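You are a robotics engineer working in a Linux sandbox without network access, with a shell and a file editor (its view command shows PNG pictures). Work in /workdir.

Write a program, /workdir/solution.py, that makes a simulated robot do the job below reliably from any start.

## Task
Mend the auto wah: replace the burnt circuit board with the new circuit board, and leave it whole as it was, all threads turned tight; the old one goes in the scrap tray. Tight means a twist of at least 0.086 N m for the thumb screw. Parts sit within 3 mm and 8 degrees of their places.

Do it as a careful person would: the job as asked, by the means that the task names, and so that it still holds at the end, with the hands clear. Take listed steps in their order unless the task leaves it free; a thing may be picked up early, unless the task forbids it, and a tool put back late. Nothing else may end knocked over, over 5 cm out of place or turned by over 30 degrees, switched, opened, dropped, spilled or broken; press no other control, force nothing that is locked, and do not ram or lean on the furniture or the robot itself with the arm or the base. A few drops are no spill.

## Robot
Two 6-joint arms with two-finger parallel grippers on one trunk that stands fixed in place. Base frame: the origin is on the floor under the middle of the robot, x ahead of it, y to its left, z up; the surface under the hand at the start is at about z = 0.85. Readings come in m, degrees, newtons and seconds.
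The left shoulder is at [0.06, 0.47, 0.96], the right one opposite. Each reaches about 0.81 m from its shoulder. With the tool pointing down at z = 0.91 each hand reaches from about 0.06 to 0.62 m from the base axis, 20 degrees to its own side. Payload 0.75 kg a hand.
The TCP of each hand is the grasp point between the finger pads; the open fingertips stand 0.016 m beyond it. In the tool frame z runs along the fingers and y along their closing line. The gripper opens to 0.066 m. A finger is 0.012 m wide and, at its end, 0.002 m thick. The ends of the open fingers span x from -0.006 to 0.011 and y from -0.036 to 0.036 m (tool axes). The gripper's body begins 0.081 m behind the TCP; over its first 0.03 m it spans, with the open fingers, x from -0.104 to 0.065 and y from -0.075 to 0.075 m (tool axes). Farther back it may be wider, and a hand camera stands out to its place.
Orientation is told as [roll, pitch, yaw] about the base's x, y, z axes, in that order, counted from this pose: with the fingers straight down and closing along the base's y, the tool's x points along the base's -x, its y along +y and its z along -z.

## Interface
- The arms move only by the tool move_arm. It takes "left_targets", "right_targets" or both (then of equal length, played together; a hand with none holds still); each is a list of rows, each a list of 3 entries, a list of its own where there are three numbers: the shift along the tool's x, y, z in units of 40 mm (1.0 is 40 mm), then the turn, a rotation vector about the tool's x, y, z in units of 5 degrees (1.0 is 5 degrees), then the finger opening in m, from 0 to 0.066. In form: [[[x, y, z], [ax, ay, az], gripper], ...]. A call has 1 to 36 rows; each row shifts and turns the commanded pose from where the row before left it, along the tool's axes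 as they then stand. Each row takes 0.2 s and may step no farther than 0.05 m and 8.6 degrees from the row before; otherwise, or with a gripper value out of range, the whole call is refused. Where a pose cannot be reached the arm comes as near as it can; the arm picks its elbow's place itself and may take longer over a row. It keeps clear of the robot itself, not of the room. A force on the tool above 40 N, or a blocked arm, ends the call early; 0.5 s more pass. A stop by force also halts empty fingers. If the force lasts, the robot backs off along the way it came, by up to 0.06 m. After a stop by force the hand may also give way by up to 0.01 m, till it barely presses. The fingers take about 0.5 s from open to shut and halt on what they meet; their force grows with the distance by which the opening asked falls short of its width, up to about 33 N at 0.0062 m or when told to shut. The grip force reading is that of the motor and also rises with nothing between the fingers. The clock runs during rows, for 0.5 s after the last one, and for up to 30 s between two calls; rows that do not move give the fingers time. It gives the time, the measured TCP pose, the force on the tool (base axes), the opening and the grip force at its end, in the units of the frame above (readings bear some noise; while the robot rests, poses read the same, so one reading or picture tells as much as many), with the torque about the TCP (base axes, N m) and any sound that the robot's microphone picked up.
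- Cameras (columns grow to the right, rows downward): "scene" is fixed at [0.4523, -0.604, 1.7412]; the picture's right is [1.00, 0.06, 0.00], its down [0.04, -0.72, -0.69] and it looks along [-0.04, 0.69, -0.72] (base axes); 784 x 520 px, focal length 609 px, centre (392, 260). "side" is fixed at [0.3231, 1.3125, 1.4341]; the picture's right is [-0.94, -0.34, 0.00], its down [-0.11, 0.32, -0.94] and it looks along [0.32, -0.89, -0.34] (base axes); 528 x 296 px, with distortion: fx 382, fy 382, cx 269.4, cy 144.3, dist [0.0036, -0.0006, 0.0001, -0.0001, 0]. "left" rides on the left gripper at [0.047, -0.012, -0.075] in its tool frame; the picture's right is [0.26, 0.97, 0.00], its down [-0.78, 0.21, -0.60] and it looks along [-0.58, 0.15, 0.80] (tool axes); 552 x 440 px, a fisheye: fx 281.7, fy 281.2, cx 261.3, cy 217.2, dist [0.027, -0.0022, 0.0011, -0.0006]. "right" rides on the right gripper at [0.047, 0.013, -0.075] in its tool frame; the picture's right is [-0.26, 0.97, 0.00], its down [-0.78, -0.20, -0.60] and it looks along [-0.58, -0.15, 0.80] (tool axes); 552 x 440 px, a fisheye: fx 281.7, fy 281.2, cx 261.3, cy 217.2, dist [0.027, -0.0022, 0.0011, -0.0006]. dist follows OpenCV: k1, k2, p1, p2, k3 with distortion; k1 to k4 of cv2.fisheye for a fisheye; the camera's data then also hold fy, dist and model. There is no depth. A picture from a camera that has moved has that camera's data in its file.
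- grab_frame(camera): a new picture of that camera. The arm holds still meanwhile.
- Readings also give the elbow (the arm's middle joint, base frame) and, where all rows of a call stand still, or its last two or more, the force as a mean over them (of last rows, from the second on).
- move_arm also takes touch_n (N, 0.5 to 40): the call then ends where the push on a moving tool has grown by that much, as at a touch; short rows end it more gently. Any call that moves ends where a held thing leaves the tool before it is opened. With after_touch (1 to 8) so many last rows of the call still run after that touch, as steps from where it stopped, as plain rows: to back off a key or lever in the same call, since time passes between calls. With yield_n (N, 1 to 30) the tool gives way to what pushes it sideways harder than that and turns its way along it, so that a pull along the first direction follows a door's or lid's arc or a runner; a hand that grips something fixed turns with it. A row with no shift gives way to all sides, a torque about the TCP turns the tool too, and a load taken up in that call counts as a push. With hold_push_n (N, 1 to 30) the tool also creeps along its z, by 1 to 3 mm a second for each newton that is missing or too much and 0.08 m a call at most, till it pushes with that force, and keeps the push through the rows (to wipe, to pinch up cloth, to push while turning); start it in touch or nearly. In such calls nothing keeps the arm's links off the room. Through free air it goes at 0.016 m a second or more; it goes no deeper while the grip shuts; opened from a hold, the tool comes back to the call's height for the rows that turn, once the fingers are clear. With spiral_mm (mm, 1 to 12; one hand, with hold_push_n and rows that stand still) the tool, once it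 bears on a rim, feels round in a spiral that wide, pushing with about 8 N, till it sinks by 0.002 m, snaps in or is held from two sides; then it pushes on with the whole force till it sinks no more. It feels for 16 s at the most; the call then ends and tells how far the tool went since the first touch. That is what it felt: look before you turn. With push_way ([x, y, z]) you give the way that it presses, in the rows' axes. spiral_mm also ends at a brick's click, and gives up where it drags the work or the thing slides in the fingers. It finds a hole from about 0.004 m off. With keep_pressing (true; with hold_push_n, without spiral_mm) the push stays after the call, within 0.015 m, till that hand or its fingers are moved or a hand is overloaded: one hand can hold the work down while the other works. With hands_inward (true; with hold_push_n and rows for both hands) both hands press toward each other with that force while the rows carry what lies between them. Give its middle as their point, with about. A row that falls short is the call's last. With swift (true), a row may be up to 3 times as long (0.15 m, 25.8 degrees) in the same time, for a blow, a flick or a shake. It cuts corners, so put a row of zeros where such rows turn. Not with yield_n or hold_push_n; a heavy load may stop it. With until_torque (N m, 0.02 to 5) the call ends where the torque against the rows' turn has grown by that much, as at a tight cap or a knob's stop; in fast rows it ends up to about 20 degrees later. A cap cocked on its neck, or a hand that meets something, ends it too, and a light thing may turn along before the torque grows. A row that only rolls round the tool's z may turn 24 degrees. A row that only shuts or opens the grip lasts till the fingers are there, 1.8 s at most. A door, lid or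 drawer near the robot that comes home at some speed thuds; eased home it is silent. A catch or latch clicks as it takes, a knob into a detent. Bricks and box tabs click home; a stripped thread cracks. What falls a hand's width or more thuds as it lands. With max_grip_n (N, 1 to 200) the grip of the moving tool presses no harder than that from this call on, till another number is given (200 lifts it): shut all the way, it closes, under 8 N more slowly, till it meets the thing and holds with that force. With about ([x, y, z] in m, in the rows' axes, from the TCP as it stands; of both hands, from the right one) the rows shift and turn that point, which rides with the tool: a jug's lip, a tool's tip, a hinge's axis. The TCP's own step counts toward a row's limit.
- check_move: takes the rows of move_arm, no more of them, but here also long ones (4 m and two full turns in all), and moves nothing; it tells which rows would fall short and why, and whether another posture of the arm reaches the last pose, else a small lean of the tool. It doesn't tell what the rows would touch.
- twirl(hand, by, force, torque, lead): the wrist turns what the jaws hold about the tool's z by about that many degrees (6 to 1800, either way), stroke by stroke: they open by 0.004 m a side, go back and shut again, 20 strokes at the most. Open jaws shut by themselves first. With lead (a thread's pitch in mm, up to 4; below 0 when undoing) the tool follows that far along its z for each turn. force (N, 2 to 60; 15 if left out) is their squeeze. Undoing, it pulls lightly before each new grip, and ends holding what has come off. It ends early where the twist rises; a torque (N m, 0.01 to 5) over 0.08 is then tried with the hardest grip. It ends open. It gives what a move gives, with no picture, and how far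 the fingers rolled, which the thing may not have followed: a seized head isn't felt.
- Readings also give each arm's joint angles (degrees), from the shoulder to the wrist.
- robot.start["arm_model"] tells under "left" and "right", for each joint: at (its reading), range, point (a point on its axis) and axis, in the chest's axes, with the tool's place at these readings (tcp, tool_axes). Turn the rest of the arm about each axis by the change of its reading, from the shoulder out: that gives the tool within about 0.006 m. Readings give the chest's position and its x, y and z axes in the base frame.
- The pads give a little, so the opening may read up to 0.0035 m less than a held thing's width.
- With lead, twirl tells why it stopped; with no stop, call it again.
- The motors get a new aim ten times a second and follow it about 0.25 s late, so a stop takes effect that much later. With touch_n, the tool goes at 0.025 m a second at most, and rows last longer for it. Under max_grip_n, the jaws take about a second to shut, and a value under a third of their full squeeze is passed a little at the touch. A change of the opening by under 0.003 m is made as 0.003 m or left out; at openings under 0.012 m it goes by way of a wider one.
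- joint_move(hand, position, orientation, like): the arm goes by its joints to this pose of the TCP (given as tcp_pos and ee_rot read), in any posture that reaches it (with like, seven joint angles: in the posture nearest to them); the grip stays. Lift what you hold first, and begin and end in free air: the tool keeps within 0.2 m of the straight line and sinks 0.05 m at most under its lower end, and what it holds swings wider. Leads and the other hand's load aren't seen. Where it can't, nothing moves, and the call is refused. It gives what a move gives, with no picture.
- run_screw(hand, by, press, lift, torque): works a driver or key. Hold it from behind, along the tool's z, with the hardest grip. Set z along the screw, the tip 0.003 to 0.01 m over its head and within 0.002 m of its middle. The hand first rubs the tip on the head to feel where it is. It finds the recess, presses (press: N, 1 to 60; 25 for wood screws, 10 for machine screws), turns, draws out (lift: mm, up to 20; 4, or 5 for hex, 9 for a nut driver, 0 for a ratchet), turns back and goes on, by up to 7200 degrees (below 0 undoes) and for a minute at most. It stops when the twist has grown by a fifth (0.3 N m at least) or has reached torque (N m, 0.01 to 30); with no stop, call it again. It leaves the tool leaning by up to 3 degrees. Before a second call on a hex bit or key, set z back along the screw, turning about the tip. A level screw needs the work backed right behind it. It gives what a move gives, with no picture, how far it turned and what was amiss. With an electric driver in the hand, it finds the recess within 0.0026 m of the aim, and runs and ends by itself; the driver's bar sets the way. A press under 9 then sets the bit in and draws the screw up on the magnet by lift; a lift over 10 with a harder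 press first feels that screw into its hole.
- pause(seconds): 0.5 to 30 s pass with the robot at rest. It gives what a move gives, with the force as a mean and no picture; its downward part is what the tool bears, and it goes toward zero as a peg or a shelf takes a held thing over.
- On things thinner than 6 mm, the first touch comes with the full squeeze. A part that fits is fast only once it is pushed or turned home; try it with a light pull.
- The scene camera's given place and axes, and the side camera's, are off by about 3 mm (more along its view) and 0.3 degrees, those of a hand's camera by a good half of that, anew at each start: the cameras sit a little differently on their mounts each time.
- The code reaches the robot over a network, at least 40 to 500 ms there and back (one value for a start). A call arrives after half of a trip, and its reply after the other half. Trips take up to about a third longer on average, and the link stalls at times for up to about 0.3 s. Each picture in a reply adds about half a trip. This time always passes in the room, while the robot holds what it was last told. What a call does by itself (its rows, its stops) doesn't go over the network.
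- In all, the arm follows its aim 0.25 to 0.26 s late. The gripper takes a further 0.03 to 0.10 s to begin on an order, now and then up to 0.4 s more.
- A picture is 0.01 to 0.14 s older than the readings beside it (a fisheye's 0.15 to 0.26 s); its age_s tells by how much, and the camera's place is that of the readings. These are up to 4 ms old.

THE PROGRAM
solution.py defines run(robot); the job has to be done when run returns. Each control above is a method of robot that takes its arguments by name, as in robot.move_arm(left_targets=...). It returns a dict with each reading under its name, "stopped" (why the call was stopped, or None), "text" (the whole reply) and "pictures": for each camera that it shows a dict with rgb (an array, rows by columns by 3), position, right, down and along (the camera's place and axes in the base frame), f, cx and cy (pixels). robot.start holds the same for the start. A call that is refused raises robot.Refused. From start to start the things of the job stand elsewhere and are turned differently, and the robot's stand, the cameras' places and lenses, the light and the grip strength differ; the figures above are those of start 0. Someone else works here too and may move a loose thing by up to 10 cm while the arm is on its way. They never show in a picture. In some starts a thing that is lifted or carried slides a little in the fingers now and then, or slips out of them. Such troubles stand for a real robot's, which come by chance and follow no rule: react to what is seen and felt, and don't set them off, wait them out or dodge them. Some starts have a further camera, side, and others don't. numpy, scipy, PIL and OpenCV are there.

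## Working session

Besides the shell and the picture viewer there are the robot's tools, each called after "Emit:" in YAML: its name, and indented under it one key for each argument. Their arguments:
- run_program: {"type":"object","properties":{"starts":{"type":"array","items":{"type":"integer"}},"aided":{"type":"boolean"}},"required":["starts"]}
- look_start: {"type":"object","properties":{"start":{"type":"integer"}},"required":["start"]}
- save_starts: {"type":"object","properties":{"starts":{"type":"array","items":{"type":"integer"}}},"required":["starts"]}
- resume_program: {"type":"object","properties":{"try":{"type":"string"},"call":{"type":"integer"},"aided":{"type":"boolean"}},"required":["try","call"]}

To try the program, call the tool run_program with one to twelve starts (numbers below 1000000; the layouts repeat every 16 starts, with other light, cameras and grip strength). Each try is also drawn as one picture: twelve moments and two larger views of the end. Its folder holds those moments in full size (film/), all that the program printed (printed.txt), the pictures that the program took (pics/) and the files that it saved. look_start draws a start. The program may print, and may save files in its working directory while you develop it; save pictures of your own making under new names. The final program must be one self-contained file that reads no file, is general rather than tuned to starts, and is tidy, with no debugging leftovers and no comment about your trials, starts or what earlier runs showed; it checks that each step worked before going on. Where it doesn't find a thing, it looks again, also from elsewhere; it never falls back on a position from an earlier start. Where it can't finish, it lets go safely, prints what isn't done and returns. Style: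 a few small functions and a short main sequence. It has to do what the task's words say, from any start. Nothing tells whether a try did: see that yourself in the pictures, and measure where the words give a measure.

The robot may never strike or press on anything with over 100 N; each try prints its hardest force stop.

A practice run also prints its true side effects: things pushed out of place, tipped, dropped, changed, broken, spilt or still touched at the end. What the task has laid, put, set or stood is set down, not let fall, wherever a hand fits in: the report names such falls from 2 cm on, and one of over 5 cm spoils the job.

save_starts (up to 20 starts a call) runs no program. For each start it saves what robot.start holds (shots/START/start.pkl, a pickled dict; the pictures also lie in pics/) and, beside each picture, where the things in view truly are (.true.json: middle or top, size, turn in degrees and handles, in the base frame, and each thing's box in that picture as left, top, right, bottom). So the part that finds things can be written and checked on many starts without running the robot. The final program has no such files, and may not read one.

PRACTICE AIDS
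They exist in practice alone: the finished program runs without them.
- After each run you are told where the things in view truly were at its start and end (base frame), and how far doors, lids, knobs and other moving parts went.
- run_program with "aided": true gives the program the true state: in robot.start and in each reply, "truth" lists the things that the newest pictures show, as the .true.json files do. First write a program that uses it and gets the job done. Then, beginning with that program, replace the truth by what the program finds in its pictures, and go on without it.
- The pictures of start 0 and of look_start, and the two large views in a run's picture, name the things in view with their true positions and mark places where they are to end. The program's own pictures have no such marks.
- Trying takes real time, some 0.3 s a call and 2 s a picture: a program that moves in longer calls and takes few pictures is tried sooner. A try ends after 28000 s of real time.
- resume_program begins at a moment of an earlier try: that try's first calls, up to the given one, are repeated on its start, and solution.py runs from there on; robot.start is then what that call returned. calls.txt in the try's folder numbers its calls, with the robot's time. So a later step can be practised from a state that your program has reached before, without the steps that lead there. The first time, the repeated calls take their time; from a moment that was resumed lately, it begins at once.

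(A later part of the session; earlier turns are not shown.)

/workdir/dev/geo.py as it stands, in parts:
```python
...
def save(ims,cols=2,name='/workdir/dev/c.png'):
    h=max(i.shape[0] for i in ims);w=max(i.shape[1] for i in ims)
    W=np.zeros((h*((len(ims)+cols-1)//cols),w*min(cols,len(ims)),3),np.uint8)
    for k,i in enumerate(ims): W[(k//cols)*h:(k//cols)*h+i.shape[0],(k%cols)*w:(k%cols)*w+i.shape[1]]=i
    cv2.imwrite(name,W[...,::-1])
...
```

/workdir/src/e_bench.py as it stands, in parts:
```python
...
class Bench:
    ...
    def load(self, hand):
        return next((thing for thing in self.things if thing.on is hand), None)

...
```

Emit:
run_program:
  starts: [48,49,50,51,52,53,54,55,56,57,58,59]

```text
start 48: the program ran to its end; ended at 1385 s after 1112 calls; force stops 0; side effects: none; picture: runs/029_start48/film.png
truly, at the start (base frame, m): new circuit board middle [0.299, -0.129, 0.859], turned 97.0 degrees; back plate middle [0.36, 0.07, 0.912], turned -90.0 degrees; thumb screw middle [0.36, 0.121, 0.91], turned -90.0 degrees; thumb screw middle [0.36, 0.019, 0.91], turned -90.0 degrees; wah scrap top [0.459, -0.117, 0.854], turned -89.0 degrees; wah pedal case middle [0.36, 0.07, 0.883], turned -90.0 degrees; scrap tray middle [0.459, -0.117, 0.864], turned -89.0 degrees; nine-volt battery middle [0.585, -0.065, 0.874], turned -117.0 degrees; nine-volt battery middle [0.6, 0.03, 0.874], turned -98.0 degrees; test button middle [0.614, 0.162, 0.887], slid to -0.0 (shut 0.0, open 0.004); battery tester middle [0.63, 0.14, 0.865], turned -90.0 degrees; nine-volt battery middle [0.645, -0.005, 0.874], turned -56.0 degrees; spare pickup middle [0.619, -0.168, 0.859], turned -70.0 degrees; tip tinner tin lid middle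 [0.59, 0.33, 0.865], turned -90.0 degrees
truly, at the end (base frame, m): new circuit board middle [0.36, 0.07, 0.893], turned -90.0 degrees; back plate middle [0.359, 0.071, 0.912], turned -90.0 degrees; thumb screw middle [0.36, 0.019, 0.91], turned -109.0 degrees; burnt circuit board middle [0.457, -0.112, 0.863], turned -89.0 degrees; wah scrap top [0.46, -0.116, 0.854], turned -89.0 degrees; guitar pick middle [0.546, 0.377, 0.851], turned 21.0 degrees; guitar pick middle [0.562, 0.43, 0.851], turned -16.0 degrees; tip tinner tin lid middle [0.59, 0.33, 0.865], turned -90.0 degrees; tip tinner tin middle [0.59, 0.33, 0.857], turned -90.0 degrees; old tone pot middle [0.624, 0.42, 0.875], turned -90.0 degrees; jack socket middle [0.627, 0.48, 0.883], turned -90.0 degrees; soldering jig middle [0.63, 0.45, 0.865], turned -90.0 degrees; wah pedal case middle [0.36, 0.07, 0.883], turned -90.0 degrees; scrap tray middle [0.46, -0.116, 0.864], turned -89.0 degrees; desoldering wick middle [0.669, 0.298, 0.854], turned -75.0 degrees
truly, parts that move: test button slides from 0 (shut) to 4 (open) mm: -0 at the start, -0 to -0 on the way, -0 at the end
The auto wah is mended.

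start 49: the program ran to its end; ended at 1529 s after 1267 calls; force stops 0; side effects: none; picture: runs/029_start49/film.png
truly, at the start (base frame, m): new circuit board middle [0.356, -0.087, 0.859], turned -4.0 degrees; back plate middle [0.41, 0.12, 0.912], turned -90.0 degrees; thumb screw middle [0.41, 0.171, 0.91], turned -90.0 degrees; thumb screw middle [0.41, 0.069, 0.91], turned -90.0 degrees; wah scrap top [0.502, -0.07, 0.854], turned -92.0 degrees; wah pedal case middle [0.41, 0.12, 0.883], turned -90.0 degrees; scrap tray middle [0.502, -0.07, 0.864], turned -92.0 degrees; nine-volt battery middle [0.635, -0.015, 0.874], turned -117.0 degrees; test button middle [0.664, 0.212, 0.887], slid to -0.0 (shut 0.0, open 0.004); nine-volt battery middle [0.65, 0.08, 0.874], turned -98.0 degrees; battery tester middle [0.68, 0.19, 0.865], turned -90.0 degrees
truly, at the end (base frame, m): new circuit board middle [0.409, 0.12, 0.893], turned -90.0 degrees; back plate middle [0.41, 0.119, 0.912], turned -90.0 degrees; thumb screw middle [0.409, 0.171, 0.91], turned -10.0 degrees; thumb screw middle [0.41, 0.069, 0.91], turned -31.0 degrees; burnt circuit board middle [0.501, -0.069, 0.863], turned 72.0 degrees; wah scrap top [0.502, -0.07, 0.854], turned -92.0 degrees; guitar pick middle [0.596, 0.427, 0.851], turned 21.0 degrees; wah pedal case middle [0.41, 0.12, 0.883], turned -90.0 degrees; guitar pick middle [0.612, 0.48, 0.851], turned -16.0 degrees; tip tinner tin lid middle [0.64, 0.38, 0.865], turned -90.0 degrees; tip tinner tin middle [0.64, 0.38, 0.857], turned -90.0 degrees; old tone pot middle [0.674, 0.47, 0.875], turned -90.0 degrees; soldering jig middle [0.68, 0.5, 0.865], turned -90.0 degrees; jack socket middle [0.676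, 0.53, 0.883], turned -90.0 degrees
truly, parts that move: test button slides from 0 (shut) to 4 (open) mm: -0 at the start, -0 to -0 on the way, -0 at the end
The auto wah is mended.

start 50: the program ran to its end; ended at 1329 s after 742 calls; force stops 0; side effects: none; picture: runs/029_start50/film.png
truly, at the start (base frame, m): new circuit board middle [0.304, -0.069, 0.859], turned 29.0 degrees; back plate middle [0.36, 0.12, 0.912], turned -90.0 degrees; thumb screw middle [0.36, 0.171, 0.91], turned -90.0 degrees; thumb screw middle [0.36, 0.069, 0.91], turned -90.0 degrees; wah scrap top [0.453, -0.093, 0.854], turned -86.0 degrees; wah pedal case middle [0.36, 0.12, 0.883], turned -90.0 degrees; scrap tray middle [0.453, -0.093, 0.864], turned -86.0 degrees; tip tinner tin lid middle [0.59, 0.38, 0.865], turned -90.0 degrees; guitar pick middle [0.546, 0.427, 0.851], turned 21.0 degrees; test button middle [0.614, 0.212, 0.887], slid to -0.0 (shut 0.0, open 0.004); tip tinner tin middle [0.59, 0.38, 0.857], turned -90.0 degrees; battery tester middle [0.63, 0.19, 0.865], turned -90.0 degrees; guitar pick middle [0.562, 0.48, 0.851], turned -16.0 degrees; old tone pot middle [0.624, 0.47, 0.875], turned -90.0 degrees; desoldering wick middle [0.669, 0.348, 0.854], turned -75.0 degrees; nine-volt battery middle [0.585, -0.015, 0.874], turned -117.0 degrees
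truly, at the end (base frame, m): new circuit board middle [0.312, -0.076, 0.856], turned 116.0 degrees; blue battery middle [0.466, 0.266, 0.858], turned -89.0 degrees; back plate middle [0.361, 0.295, 0.857], turned -90.0 degrees; thumb screw middle [0.285, 0.141, 0.865], turned 31.0 degrees; thumb screw middle [0.286, 0.098, 0.865], turned -32.0 degrees; burnt circuit board middle [0.462, 0.37, 0.859], turned -89.0 degrees; wah scrap top [0.453, -0.093, 0.854], turned -86.0 degrees; guitar pick middle [0.546, 0.427, 0.851], turned 21.0 degrees; guitar pick middle [0.562, 0.48, 0.851], turned -16.0 degrees; tip tinner tin lid middle [0.59, 0.38, 0.865], turned -90.0 degrees; wah pedal case middle [0.359, 0.121, 0.883], turned -90.0 degrees; tip tinner tin middle [0.59, 0.38, 0.857], turned -90.0 degrees; old tone pot middle [0.624, 0.47, 0.875], turned -90.0 degrees; soldering jig middle [0.63, 0.5, 0.865], turned -90.0 degrees; jack socket middle [0.627, 0.53, 0.883], turned -90.0 degrees; scrap tray middle [0.453, -0.093, 0.864], turned -86.0 degrees
truly, parts that move: test button slides from 0 (shut) to 4 (open) mm: -0 at the start, -0 to -0 on the way, -0 at the end
Setback: the left hand was stopped: stopped in row 9 (left hand): the held thing left the tool; the commanded pose is now the measured one.
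Setback: the new board was not found.
Setback: the new board was not where it had been.
Setback: the new board was not found.
Setback: the new board was not found.
Setback: the new board was not found.
Setback: the new board was not found.
Not done: fit the new board, put the battery back, put the back plate on, put the first screw back, put the second screw back, tighten the first screw, tighten the second screw, put the burnt board in the scrap tray.

start 51: the program ran to its end; ended at 1600 s after 988 calls; force stops 0; side effects: none; picture: runs/029_start51/film.png
truly, at the start (base frame, m): new circuit board middle [0.289, -0.105, 0.859], turned -79.0 degrees; back plate middle [0.36, 0.07, 0.912], turned -90.0 degrees; thumb screw middle [0.36, 0.121, 0.91], turned -90.0 degrees; thumb screw middle [0.36, 0.019, 0.91], turned -90.0 degrees; wah scrap top [0.434, -0.112, 0.854], turned -72.0 degrees; wah pedal case middle [0.36, 0.07, 0.883], turned -90.0 degrees; scrap tray middle [0.434, -0.112, 0.864], turned -72.0 degrees; nine-volt battery middle [0.585, -0.065, 0.874], turned -117.0 degrees; nine-volt battery middle [0.6, 0.03, 0.874], turned -98.0 degrees; test button middle [0.614, 0.162, 0.887], slid to -0.0 (shut 0.0, open 0.004); spare pickup middle [0.619, -0.168, 0.859], turned -70.0 degrees; nine-volt battery middle [0.645, -0.005, 0.874], turned -56.0 degrees
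truly, at the end (base frame, m): new circuit board middle [0.359, 0.07, 0.893], turned -90.0 degrees; back plate middle [0.359, 0.07, 0.912], turned -90.0 degrees; thumb screw middle [0.359, 0.121, 0.91], turned -9.0 degrees; thumb screw middle [0.36, 0.019, 0.91], turned -48.0 degrees; burnt circuit board middle [0.433, -0.108, 0.863], turned -70.0 degrees; wah scrap top [0.434, -0.111, 0.854], turned -72.0 degrees; guitar pick middle [0.546, 0.377, 0.851], turned 21.0 degrees; guitar pick middle [0.562, 0.43, 0.851], turned -16.0 degrees; tip tinner tin lid middle [0.59, 0.33, 0.865], turned -90.0 degrees; tip tinner tin middle [0.59, 0.33, 0.857], turned -90.0 degrees; old tone pot middle [0.624, 0.42, 0.875], turned -90.0 degrees; jack socket middle [0.626, 0.48, 0.883], turned -90.0 degrees; soldering jig middle [0.63, 0.45, 0.865], turned -90.0 degrees; wah pedal case middle [0.36, 0.07, 0.883], turned -90.0 degrees; scrap tray middle [0.434, -0.111, 0.864], turned -72.0 degrees; desoldering wick middle [0.669, 0.299, 0.854], turned -75.0 degrees
truly, parts that move: test button slides from 0 (shut) to 4 (open) mm: -0 at the start, -0 to -0 on the way, -0 at the end
The auto wah is mended.

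start 52: the program ran to its end; ended at 1303 s after 1105 calls; force stops 0; side effects: none; picture: runs/029_start52/film.png
truly, at the start (base frame, m): new circuit board middle [0.355, -0.049, 0.859], turned -111.0 degrees; back plate middle [0.41, 0.12, 0.912], turned -90.0 degrees; thumb screw middle [0.41, 0.171, 0.91], turned -90.0 degrees; thumb screw middle [0.41, 0.069, 0.91], turned -90.0 degrees; wah scrap top [0.5, -0.072, 0.854], turned -81.0 degrees; wah pedal case middle [0.41, 0.12, 0.883], turned -90.0 degrees; scrap tray middle [0.5, -0.072, 0.864], turned -81.0 degrees; test button middle [0.664, 0.212, 0.887], slid to -0.0 (shut 0.0, open 0.004); nine-volt battery middle [0.65, 0.08, 0.874], turned -98.0 degrees; nine-volt battery middle [0.635, -0.015, 0.874], turned -117.0 degrees; battery tester middle [0.68, 0.19, 0.865], turned -90.0 degrees; tip tinner tin lid middle [0.64, 0.38, 0.865], turned -90.0 degrees
truly, at the end (base frame, m): new circuit board middle [0.41, 0.12, 0.893], turned -90.0 degrees; back plate middle [0.41, 0.12, 0.912], turned -90.0 degrees; thumb screw middle [0.409, 0.171, 0.91], turned -10.0 degrees; burnt circuit board middle [0.502, -0.071, 0.863], turned 10.0 degrees; wah scrap top [0.5, -0.071, 0.854], turned -81.0 degrees; wah pedal case middle [0.41, 0.12, 0.883], turned -90.0 degrees; guitar pick middle [0.596, 0.427, 0.851], turned 21.0 degrees; guitar pick middle [0.612, 0.48, 0.851], turned -16.0 degrees; tip tinner tin lid middle [0.64, 0.38, 0.865], turned -90.0 degrees; tip tinner tin middle [0.64, 0.38, 0.857], turned -90.0 degrees; old tone pot middle [0.674, 0.47, 0.875], turned -90.0 degrees
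truly, parts that move: test button slides from 0 (shut) to 4 (open) mm: -0 at the start, -0 to -0 on the way, -0 at the end
The auto wah is mended.

start 53: the program ran to its end; ended at 1501 s after 1004 calls; force stops 0; side effects: none; picture: runs/029_start53/film.png
truly, at the start (base frame, m): new circuit board middle [0.354, -0.148, 0.859], turned 75.0 degrees; back plate middle [0.41, 0.02, 0.912], turned -90.0 degrees; thumb screw middle [0.41, 0.071, 0.91], turned -90.0 degrees; thumb screw middle [0.41, -0.031, 0.91], turned -90.0 degrees; wah scrap top [0.506, -0.189, 0.854], turned -81.0 degrees; wah pedal case middle [0.41, 0.02, 0.883], turned -90.0 degrees; scrap tray middle [0.506, -0.189, 0.864], turned -81.0 degrees; test button middle [0.664, 0.112, 0.887], slid to -0.0 (shut 0.0, open 0.004)
truly, at the end (base frame, m): new circuit board middle [0.41, 0.02, 0.893], turned -89.0 degrees; back plate middle [0.41, 0.02, 0.912], turned -89.0 degrees; thumb screw middle [0.409, 0.071, 0.91], turned -9.0 degrees; thumb screw middle [0.41, -0.031, 0.91], turned -98.0 degrees; burnt circuit board middle [0.507, -0.185, 0.863], turned -81.0 degrees; wah scrap top [0.507, -0.188, 0.854], turned -81.0 degrees; scrap tray middle [0.507, -0.188, 0.864], turned -81.0 degrees; guitar pick middle [0.596, 0.327, 0.851], turned 21.0 degrees; guitar pick middle [0.612, 0.38, 0.851], turned -16.0 degrees; tip tinner tin lid middle [0.64, 0.28, 0.865], turned -90.0 degrees; tip tinner tin middle [0.64, 0.28, 0.857], turned -90.0 degrees; old tone pot middle [0.674, 0.37, 0.875], turned -90.0 degrees; jack socket middle [0.676, 0.43, 0.883], turned -90.0 degrees; soldering jig middle [0.68, 0.4, 0.865], turned -90.0 degrees
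truly, parts that move: test button slides from 0 (shut) to 4 (open) mm: -0 at the start, -0 to -0 on the way, -0 at the end
The auto wah is mended.

start 54: the program ran to its end; ended at 1344 s after 1052 calls; force stops 0; side effects: none; picture: runs/029_start54/film.png
truly, at the start (base frame, m): new circuit board middle [0.285, -0.26, 0.859], turned 69.0 degrees; back plate middle [0.36, -0.03, 0.912], turned -90.0 degrees; thumb screw middle [0.36, 0.021, 0.91], turned -90.0 degrees; thumb screw middle [0.36, -0.081, 0.91], turned -90.0 degrees; wah scrap top [0.455, -0.208, 0.854], turned -90.0 degrees; wah pedal case middle [0.36, -0.03, 0.883], turned -90.0 degrees; scrap tray middle [0.455, -0.208, 0.864], turned -90.0 degrees; test button middle [0.614, 0.062, 0.887], slid to -0.0 (shut 0.0, open 0.004); nine-volt battery middle [0.585, -0.165, 0.874], turned -117.0 degrees; guitar pick middle [0.546, 0.277, 0.851], turned 21.0 degrees; tip tinner tin lid middle [0.59, 0.23, 0.865], turned -90.0 degrees; nine-volt battery middle [0.6, -0.07, 0.874], turned -98.0 degrees; tip tinner tin middle [0.59, 0.23, 0.857], turned -90.0 degrees; battery tester middle [0.63, 0.04, 0.865], turned -90.0 degrees; guitar pick middle [0.562, 0.33, 0.851], turned -16.0 degrees
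truly, at the end (base frame, m): new circuit board middle [0.36, -0.031, 0.893], turned -89.0 degrees; back plate middle [0.36, -0.031, 0.912], turned -90.0 degrees; thumb screw middle [0.359, 0.021, 0.91], turned 17.0 degrees; thumb screw middle [0.36, -0.081, 0.91], turned -32.0 degrees; burnt circuit board middle [0.455, -0.208, 0.863], turned -89.0 degrees; wah scrap top [0.455, -0.208, 0.854], turned -90.0 degrees; scrap tray middle [0.455, -0.208, 0.864], turned -90.0 degrees; guitar pick middle [0.562, 0.33, 0.851], turned -16.0 degrees; guitar pick middle [0.546, 0.277, 0.851], turned 21.0 degrees; jack socket middle [0.626, 0.38, 0.883], turned -90.0 degrees; old tone pot middle [0.624, 0.32, 0.875], turned -90.0 degrees; soldering jig middle [0.63, 0.35, 0.865], turned -90.0 degrees; tip tinner tin lid middle [0.59, 0.23, 0.865], turned -90.0 degrees; tip tinner tin middle [0.59, 0.23, 0.857], turned -90.0 degrees; spare pickup middle [0.619, -0.268, 0.859], turned -70.0 degrees; nine-volt battery middle [0.585, -0.165, 0.874], turned -117.0 degrees
truly, parts that move: test button slides from 0 (shut) to 4 (open) mm: -0 at the start, -0 to -0 on the way, -0 at the end
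Setback: the new board has shifted.
Setback: the new board was not where it had been.
The auto wah is mended.

start 55: the program ran to its end; ended at 1296 s after 1104 calls; force stops 0; side effects: none; picture: runs/029_start55/film.png
truly, at the start (base frame, m): new circuit board middle [0.296, -0.168, 0.859], turned -158.0 degrees; back plate middle [0.36, 0.07, 0.912], turned -90.0 degrees; thumb screw middle [0.36, 0.121, 0.91], turned -90.0 degrees; thumb screw middle [0.36, 0.019, 0.91], turned -90.0 degrees; wah scrap top [0.443, -0.131, 0.854], turned -88.0 degrees; wah pedal case middle [0.36, 0.07, 0.883], turned -90.0 degrees; scrap tray middle [0.443, -0.131, 0.864], turned -88.0 degrees; test button middle [0.614, 0.162, 0.887], slid to -0.0 (shut 0.0, open 0.004); nine-volt battery middle [0.585, -0.065, 0.874], turned -117.0 degrees; tip tinner tin lid middle [0.59, 0.33, 0.865], turned -90.0 degrees; guitar pick middle [0.546, 0.377, 0.851], turned 21.0 degrees; tip tinner tin middle [0.59, 0.33, 0.857], turned -90.0 degrees; nine-volt battery middle [0.6, 0.03, 0.874], turned -98.0 degrees; battery tester middle [0.63, 0.14, 0.865], turned -90.0 degrees; guitar pick middle [0.562, 0.43, 0.851], turned -16.0 degrees; spare pickup middle [0.619, -0.168, 0.859], turned -70.0 degrees
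truly, at the end (base frame, m): new circuit board middle [0.359, 0.07, 0.893], turned -90.0 degrees; back plate middle [0.36, 0.07, 0.912], turned -90.0 degrees; thumb screw middle [0.36, 0.121, 0.91], turned 8.0 degrees; thumb screw middle [0.36, 0.019, 0.91], turned -95.0 degrees; burnt circuit board middle [0.441, -0.129, 0.863], turned -88.0 degrees; wah scrap top [0.443, -0.131, 0.854], turned -88.0 degrees; guitar pick middle [0.546, 0.377, 0.851], turned 21.0 degrees; guitar pick middle [0.562, 0.43, 0.851], turned -16.0 degrees; tip tinner tin lid middle [0.59, 0.33, 0.865], turned -90.0 degrees; tip tinner tin middle [0.59, 0.33, 0.857], turned -90.0 degrees; scrap tray middle [0.443, -0.131, 0.864], turned -88.0 degrees; old tone pot middle [0.624, 0.42, 0.875], turned -90.0 degrees; jack socket middle [0.627, 0.48, 0.883], turned -90.0 degrees; soldering jig middle [0.63, 0.45, 0.865], turned -90.0 degrees; wah pedal case middle [0.36, 0.07, 0.883], turned -90.0 degrees; desoldering wick middle [0.669, 0.298, 0.854], turned -75.0 degrees
truly, parts that move: test button slides from 0 (shut) to 4 (open) mm: -0 at the start, -0 to -0 on the way, -0 at the end
Setback: the back plate has shifted.
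Setback: the back plate was not where it had been.
The auto wah is mended.

start 56: the program ran to its end; ended at 1302 s after 1095 calls; force stops 0; side effects: none; picture: runs/029_start56/film.png
truly, at the start (base frame, m): new circuit board middle [0.28, -0.083, 0.859], turned -85.0 degrees; back plate middle [0.36, 0.12, 0.912], turned -90.0 degrees; thumb screw middle [0.36, 0.171, 0.91], turned -90.0 degrees; thumb screw middle [0.36, 0.069, 0.91], turned -90.0 degrees; wah scrap top [0.432, -0.071, 0.854], turned -102.0 degrees; wah pedal case middle [0.36, 0.12, 0.883], turned -90.0 degrees; scrap tray middle [0.432, -0.071, 0.864], turned -102.0 degrees; nine-volt battery middle [0.585, -0.015, 0.874], turned -117.0 degrees; test button middle [0.614, 0.212, 0.887], slid to -0.0 (shut 0.0, open 0.004); nine-volt battery middle [0.6, 0.08, 0.874], turned -98.0 degrees; battery tester middle [0.63, 0.19, 0.865], turned -90.0 degrees; tip tinner tin lid middle [0.59, 0.38, 0.865], turned -90.0 degrees; guitar pick middle [0.546, 0.427, 0.851], turned 21.0 degrees; spare pickup middle [0.619, -0.118, 0.859], turned -70.0 degrees; tip tinner tin middle [0.59, 0.38, 0.857], turned -90.0 degrees
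truly, at the end (base frame, m): new circuit board middle [0.36, 0.121, 0.893], turned -89.0 degrees; back plate middle [0.359, 0.121, 0.912], turned -90.0 degrees; thumb screw middle [0.359, 0.171, 0.91], turned -10.0 degrees; thumb screw middle [0.36, 0.069, 0.91], turned -81.0 degrees; burnt circuit board middle [0.434, -0.072, 0.863], turned -86.0 degrees; wah scrap top [0.432, -0.071, 0.854], turned -102.0 degrees; guitar pick middle [0.546, 0.427, 0.851], turned 21.0 degrees; wah pedal case middle [0.36, 0.12, 0.883], turned -90.0 degrees; guitar pick middle [0.562, 0.48, 0.851], turned -16.0 degrees; tip tinner tin lid middle [0.59, 0.38, 0.865], turned -90.0 degrees; tip tinner tin middle [0.59, 0.38, 0.857], turned -90.0 degrees; old tone pot middle [0.624, 0.47, 0.875], turned -90.0 degrees; soldering jig middle [0.63, 0.5, 0.865], turned -90.0 degrees; jack socket middle [0.626, 0.53, 0.883], turned -90.0 degrees; test button middle [0.614, 0.212, 0.887], slid to -0.0 (shut 0.0, open 0.004); desoldering wick middle [0.669, 0.349, 0.854], turned -75.0 degrees
truly, parts that move: test button slides from 0 (shut) to 4 (open) mm: -0 at the start, -0 to -0 on the way, -0 at the end
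Setback: the battery has shifted.
Setback: the battery was not where it had been.
The auto wah is mended.

start 57: the program ran to its end; ended at 1430 s after 1082 calls; force stops 0; side effects: none; picture: runs/029_start57/film.png
truly, at the start (base frame, m): new circuit board middle [0.284, -0.008, 0.859], turned -92.0 degrees; back plate middle [0.36, 0.17, 0.912], turned -90.0 degrees; thumb screw middle [0.36, 0.221, 0.91], turned -90.0 degrees; thumb screw middle [0.36, 0.119, 0.91], turned -90.0 degrees; wah scrap top [0.422, -0.024, 0.854], turned -95.0 degrees; scrap tray middle [0.422, -0.024, 0.864], turned -95.0 degrees; wah pedal case middle [0.36, 0.17, 0.883], turned -90.0 degrees; nine-volt battery middle [0.585, 0.035, 0.874], turned -117.0 degrees; nine-volt battery middle [0.6, 0.13, 0.874], turned -98.0 degrees; test button middle [0.614, 0.262, 0.887], slid to -0.0 (shut 0.0, open 0.004); spare pickup middle [0.619, -0.068, 0.859], turned -70.0 degrees; nine-volt battery middle [0.645, 0.095, 0.874], turned -56.0 degrees; tip tinner tin lid middle [0.59, 0.43, 0.865], turned -90.0 degrees; guitar pick middle [0.546, 0.477, 0.851], turned 21.0 degrees; battery tester middle [0.63, 0.24, 0.865], turned -90.0 degrees; tip tinner tin middle [0.59, 0.43, 0.857], turned -90.0 degrees
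truly, at the end (base frame, m): new circuit board middle [0.359, 0.17, 0.893], turned -90.0 degrees; back plate middle [0.36, 0.171, 0.912], turned -90.0 degrees; thumb screw middle [0.359, 0.221, 0.91], turned -6.0 degrees; thumb screw middle [0.36, 0.119, 0.91], turned -59.0 degrees; burnt circuit board middle [0.422, -0.025, 0.863], turned -80.0 degrees; wah scrap top [0.422, -0.025, 0.854], turned -95.0 degrees; wah pedal case middle [0.36, 0.17, 0.883], turned -90.0 degrees; guitar pick middle [0.546, 0.477, 0.851], turned 21.0 degrees; tip tinner tin lid middle [0.59, 0.43, 0.865], turned -90.0 degrees; tip tinner tin middle [0.59, 0.43, 0.857], turned -90.0 degrees; guitar pick middle [0.562, 0.53, 0.851], turned -16.0 degrees; test button middle [0.614, 0.262, 0.887], slid to -0.0 (shut 0.0, open 0.004); old tone pot middle [0.624, 0.52, 0.875], turned -90.0 degrees; soldering jig middle [0.63, 0.55, 0.865], turned -90.0 degrees; jack socket middle [0.627, 0.58, 0.883], turned -90.0 degrees; battery tester middle [0.63, 0.24, 0.865], turned -90.0 degrees
truly, parts that move: test button slides from 0 (shut) to 4 (open) mm: -0 at the start, -0 to -0 on the way, -0 at the end
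The auto wah is mended.

start 58: the program ran to its end; ended at 1283 s after 1018 calls; force stops 0; side effects: none; picture: runs/029_start58/film.png
truly, at the start (base frame, m): new circuit board middle [0.33, -0.184, 0.859], turned -18.0 degrees; back plate middle [0.41, 0.02, 0.912], turned -90.0 degrees; thumb screw middle [0.41, 0.071, 0.91], turned -90.0 degrees; thumb screw middle [0.41, -0.031, 0.91], turned -90.0 degrees; wah scrap top [0.51, -0.139, 0.854], turned 98.0 degrees; wah pedal case middle [0.41, 0.02, 0.883], turned -90.0 degrees; scrap tray middle [0.51, -0.139, 0.864], turned 98.0 degrees; nine-volt battery middle [0.635, -0.115, 0.874], turned -117.0 degrees; test button middle [0.664, 0.112, 0.887], slid to -0.0 (shut 0.0, open 0.004)
truly, at the end (base frame, m): new circuit board middle [0.41, 0.02, 0.893], turned -90.0 degrees; back plate middle [0.41, 0.02, 0.912], turned -90.0 degrees; thumb screw middle [0.41, 0.071, 0.91], turned -13.0 degrees; thumb screw middle [0.41, -0.031, 0.91], turned -31.0 degrees; burnt circuit board middle [0.51, -0.139, 0.863], turned -82.0 degrees; wah scrap top [0.51, -0.138, 0.854], turned 98.0 degrees; guitar pick middle [0.596, 0.327, 0.851], turned 21.0 degrees; guitar pick middle [0.612, 0.38, 0.851], turned -16.0 degrees; scrap tray middle [0.51, -0.138, 0.864], turned 98.0 degrees; tip tinner tin lid middle [0.64, 0.28, 0.865], turned -90.0 degrees; tip tinner tin middle [0.64, 0.28, 0.857], turned -90.0 degrees; old tone pot middle [0.674, 0.37, 0.875], turned -90.0 degrees; jack socket middle [0.677, 0.43, 0.883], turned -90.0 degrees; soldering jig middle [0.68, 0.4, 0.865], turned -90.0 degrees
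truly, parts that move: test button slides from 0 (shut) to 4 (open) mm: -0 at the start, -0 to -0 on the way, -0 at the end
The auto wah is mended.

start 59: the program ran to its end; ended at 1447 s after 1084 calls; force stops 0; side effects: none; picture: runs/029_start59/film.png
truly, at the start (base frame, m): new circuit board middle [0.362, -0.09, 0.859], turned 6.0 degrees; back plate middle [0.41, 0.17, 0.912], turned -90.0 degrees; thumb screw middle [0.41, 0.221, 0.91], turned -90.0 degrees; thumb screw middle [0.41, 0.119, 0.91], turned -90.0 degrees; wah scrap top [0.477, 0.032, 0.854], turned 178.0 degrees; wah pedal case middle [0.41, 0.17, 0.883], turned -90.0 degrees; scrap tray middle [0.477, 0.032, 0.864], turned 178.0 degrees; test button middle [0.664, 0.262, 0.887], slid to -0.0 (shut 0.0, open 0.004); nine-volt battery middle [0.65, 0.13, 0.874], turned -98.0 degrees; battery tester middle [0.68, 0.24, 0.865], turned -90.0 degrees; nine-volt battery middle [0.635, 0.035, 0.874], turned -117.0 degrees; tip tinner tin lid middle [0.64, 0.43, 0.865], turned -90.0 degrees; tip tinner tin middle [0.64, 0.43, 0.857], turned -90.0 degrees; guitar pick middle [0.596, 0.477, 0.851], turned 21.0 degrees; nine-volt battery middle [0.695, 0.095, 0.874], turned -56.0 degrees
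truly, at the end (base frame, m): new circuit board middle [0.41, 0.17, 0.893], turned -90.0 degrees; back plate middle [0.41, 0.17, 0.912], turned -90.0 degrees; thumb screw middle [0.41, 0.221, 0.91], turned -9.0 degrees; thumb screw middle [0.41, 0.119, 0.91], turned -50.0 degrees; burnt circuit board middle [0.476, 0.035, 0.863], turned -17.0 degrees; wah scrap top [0.477, 0.032, 0.854], turned 178.0 degrees; wah pedal case middle [0.41, 0.17, 0.883], turned -89.0 degrees; guitar pick middle [0.596, 0.477, 0.851], turned 21.0 degrees; tip tinner tin lid middle [0.64, 0.43, 0.865], turned -90.0 degrees; guitar pick middle [0.612, 0.53, 0.851], turned -16.0 degrees; tip tinner tin middle [0.64, 0.43, 0.857], turned -90.0 degrees; old tone pot middle [0.674, 0.52, 0.875], turned -90.0 degrees; test button middle [0.664, 0.262, 0.887], slid to -0.0 (shut 0.0, open 0.004)
truly, parts that move: test button slides from 0 (shut) to 4 (open) mm: -0 at the start, -0 to -0 on the way, -0 at the end
Setback: the battery has shifted.
Setback: the battery was not where it had been.
The auto wah is mended.
```

View /workdir/runs/029_start50/film.png

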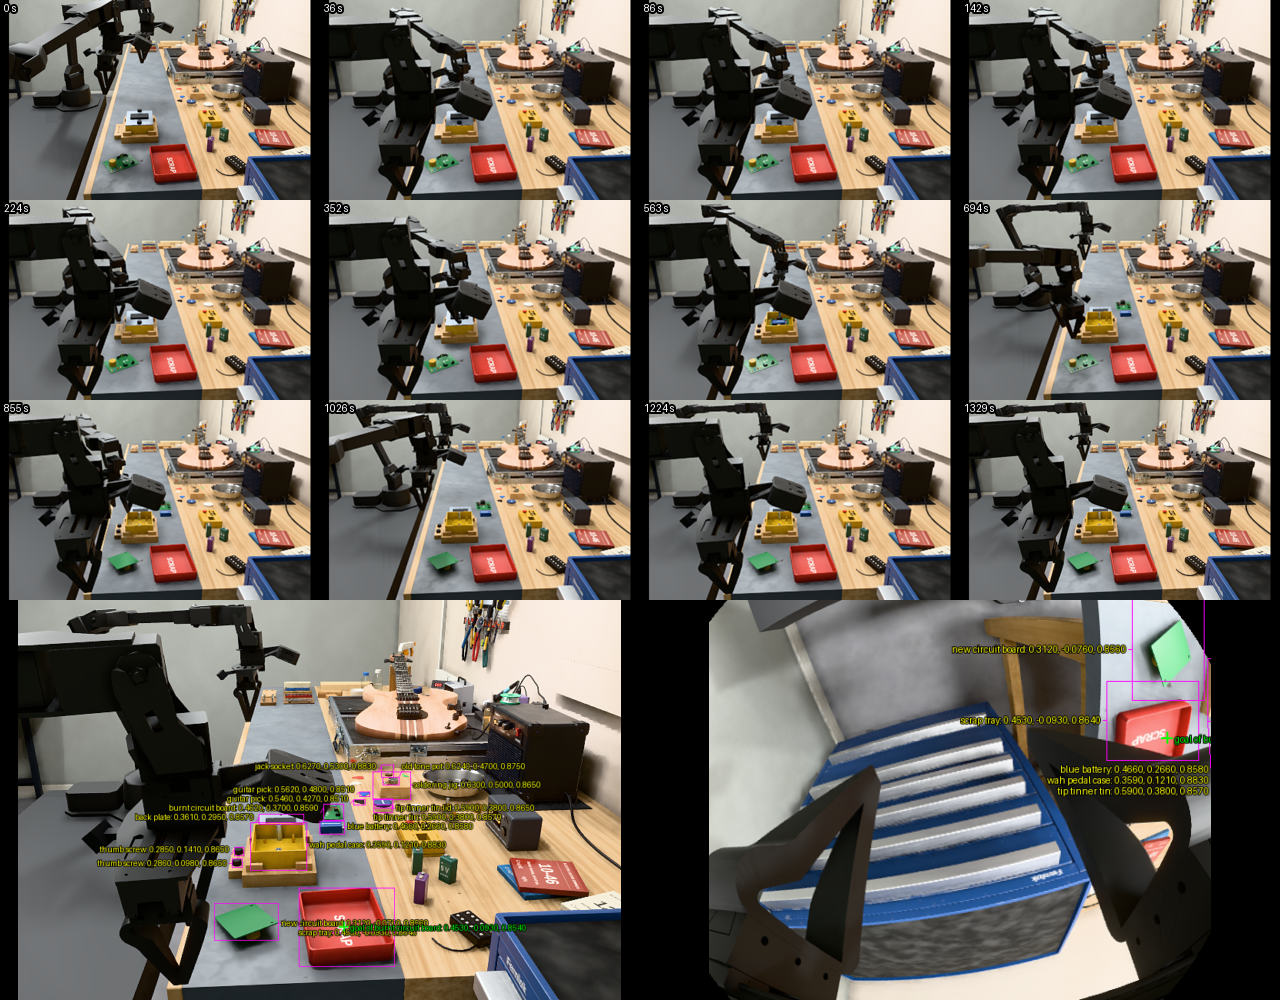

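```bash
cd /workdir; ls runs/029_start50; ls runs/029_start50/pics | tail -60 | tr '\n' ' '; grep -n "left the tool" runs/029_start50/calls.txt | cut -c1-300; tail -5 runs/029_start50/calls.txt | cut -c1-250; ls runs/029_start48/film
```

```text
calls.txt
film
film.png
pics
printed.txt
solution.py
696_left.json 696_left.png 700_right.json 700_right.png 701_scene.json 701_scene.png 705_left.json 705_left.png 708_left.json 708_left.png 713_left.json 713_left.png 717_right.json 717_right.png 721_left.json 721_left.png 726_right.json 726_right.png 730_left.json 730_left.png 734_right.json 734_right.png 735_scene.json 735_scene.png 739_left.json 739_left.png 742_left.json 742_left.png 746_left.json 746_left.png 750_right.json 750_right.png 754_left.json 754_left.png 758_right.json 758_right.png 763_left.json 763_left.png 767_right.json 767_right.png 768_scene.json 768_scene.png 772_left.json 772_left.png 775_left.json 775_left.png 779_left.json 779_left.png 783_right.json 783_right.png 787_left.json 787_left.png 791_right.json 791_right.png 796_left.json 796_left.png 800_right.json 800_right.png 801_scene.json 801_scene.png 738 1320.9 s move_arm
739 1322.3 s pause
740 1322.6 s grab_frame
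741 1325.4 s grab_frame
742 1328.7 s move_arm
00_0s.png
01_38s.png
02_85s.png
03_141s.png
04_216s.png
05_338s.png
06_469s.png
07_609s.png
08_756s.png
09_932s.png
10_1154s.png
11_1385s.png
```

```bash
cd /workdir; ls runs/029_start50/pics/*.png | awk -F/ '{print $NF}' | sed -n '48,75p' | tr '\n' ' '; echo; sed -n '515,560p' runs/029_start50/calls.txt | tr '\n' ';'; cat dev/multi.py | head -30
```

```text
384_left.png 390_left.png 402_left.png 418_left.png 424_left.png 428_left.png 433_left.png 445_left.png 463_left.png 469_left.png 473_left.png 479_left.png 491_left.png 510_left.png 517_right.png 522_right.png 525_right.png 532_right.png 544_right.png 561_right.png 567_left.png 571_left.png 577_left.png 581_left.png 588_left.png 604_left.png 607_left.png 610_left.png 
515 768.5 s pause;516 768.8 s grab_frame;517 770.5 s move_arm;518 771.8 s pause;519 772.2 s grab_frame;520 774.2 s move_arm;521 775.3 s move_arm;522 783.4 s move_arm;523 785.1 s move_arm;524 786.4 s pause;525 786.8 s grab_frame;526 789.0 s move_arm;527 790.2 s move_arm;528 791.6 s pause;529 791.9 s grab_frame;530 793.3 s move_arm;531 794.3 s move_arm;532 795.4 s move_arm;533 796.4 s move_arm;534 797.5 s move_arm;535 798.8 s pause;536 799.2 s grab_frame;537 800.5 s move_arm;538 801.6 s move_arm;539 802.7 s move_arm;540 803.8 s move_arm;541 804.8 s move_arm;542 805.9 s move_arm;543 807.3 s move_arm;544 810.5 s move_arm;545 812.0 s move_arm;546 815.4 s move_arm;547 816.7 s pause;548 818.2 s move_arm;549 824.7 s move_arm;550 826.0 s pause;551 826.3 s grab_frame;552 830.4 s move_arm;553 831.7 s pause;554 832.1 s grab_frame;555 838.8 s move_arm;556 840.1 s pause;557 840.5 s grab_frame;558 842.2 s move_arm;559 843.3 s move_arm;560 844.6 s pause;# multi.py scale cols crop run:idx ...
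import sys,subprocess
from PIL import Image
ims=[]
for a in sys.argv[4:]:
    r,i,*x=a.split(':')
    subprocess.run(['python3','/workdir/dev/show.py',r,i,sys.argv[1],'1',sys.argv[3],*x]);ims.append(Image.open('/workdir/dev/c.png').copy())
w=max(i.width for i in ims);h=max(i.height for i in ims);cols=min(int(sys.argv[2]),len(ims))
W=Image.new('RGB',(w*cols,h*((len(ims)+cols-1)//cols)))
for k,im in enumerate(ims): W.paste(im,((k%cols)*w,(k//cols)*h))
W.save('/workdir/dev/c.png')
```

```bash
cd /workdir; python3 - <<'E'
from PIL import Image, ImageDraw
import json
names='561_right 567_left 571_left 577_left 581_left 588_left 604_left 607_left 610_left'.split()
W=Image.new('RGB',(552*3,440*3))
for k,n in enumerate(names):
    im=Image.open(f'runs/029_start50/pics/{n}.png').convert('RGB'); ImageDraw.Draw(im).text((5,5),n,fill='red')
    W.paste(im,((k%3)*552,(k//3)*440))
    print(n, json.load(open(f'runs/029_start50/pics/{n}.json')).get('position'))
W.save('dev/c.png')
E
```

```text
561_right [0.3293, -0.0412, 0.9834]
567_left [0.3779, 0.1043, 1.0534]
571_left [0.378, 0.1019, 1.0202]
577_left [0.336, -0.0135, 1.0529]
581_left [0.331, -0.015, 0.9675]
588_left [0.3304, -0.0159, 0.9601]
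604_left [0.2281, -0.046, 1.1246]
607_left [0.1737, 0.0251, 1.1309]
610_left [0.3887, 0.1084, 1.0655]
```

View /workdir/dev/c.png

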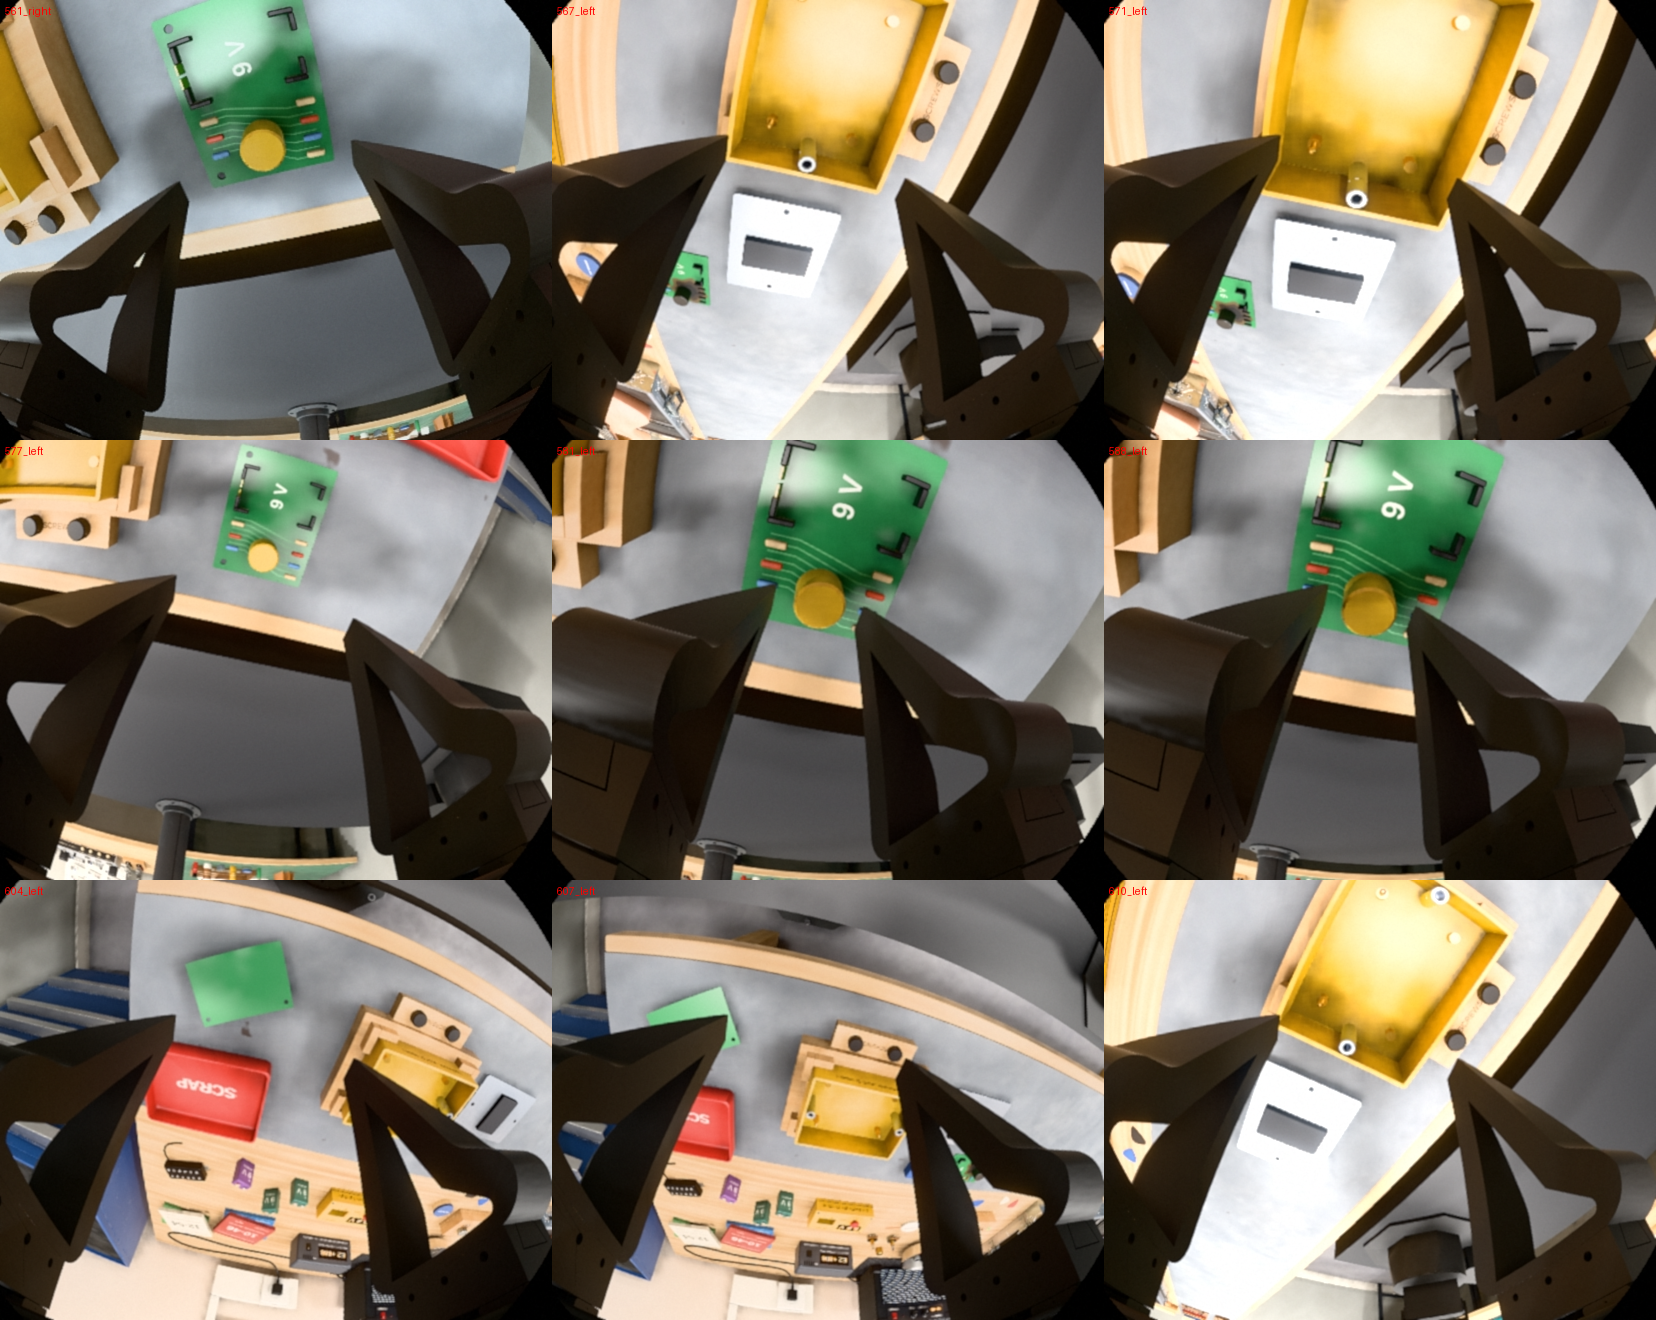

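```bash
cd /workdir; python3 - <<'E'
from PIL import Image, ImageDraw
import glob
ds=sorted(glob.glob('runs/029_*'))
W=Image.new('RGB',(4*420,3*420))
for k,d in enumerate(ds):
    im=Image.open(sorted(glob.glob(d+'/film/*.png'))[-1]).convert('RGB')
    import numpy as np
    a=np.array(im).astype(int)
    m=(a[...,0]>150)&(a[...,0]-a[...,1]>90)&(a[...,0]-a[...,2]>90)
    m[:200]=0; m[:,520:]=0
    ys,xs=np.nonzero(m); cx,cy=np.median(xs),np.median(ys)
    c=im.crop((int(cx-150),int(cy-170),int(cx+80),int(cy+60))).resize((420,420),Image.LANCZOS)
    ImageDraw.Draw(c).text((5,5),d[5:],fill='red'); W.paste(c,((k%4)*420,(k//4)*420))
W.save('dev/c.png')
E
for d in runs/02[0-9]_*; do [ -f $d/log.txt ] && awk -v d=$(basename $d) '/STEP/{s=$0} /TROUBLE.*left the tool/{print d, s, substr($0,1,70)}' $d/log.txt; done
```

```text
025_start14 === STEP take off the back plate #459 t=650 !!! TROUBLE the left hand was stopped: stopped in row 5 (left hand): t
025_start14 === STEP put the burnt board in the scrap tray #1165 t=1545 !!! TROUBLE the left hand was stopped: stopped in row 13 (left hand): 
026_start21 === STEP take off the back plate #324 t=419 !!! TROUBLE the left hand was stopped: stopped in row 2 (left hand): t
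027_start36 === STEP put the back plate on #572 t=664 !!! TROUBLE the left hand was stopped: stopped in row 8 (left hand): t
```

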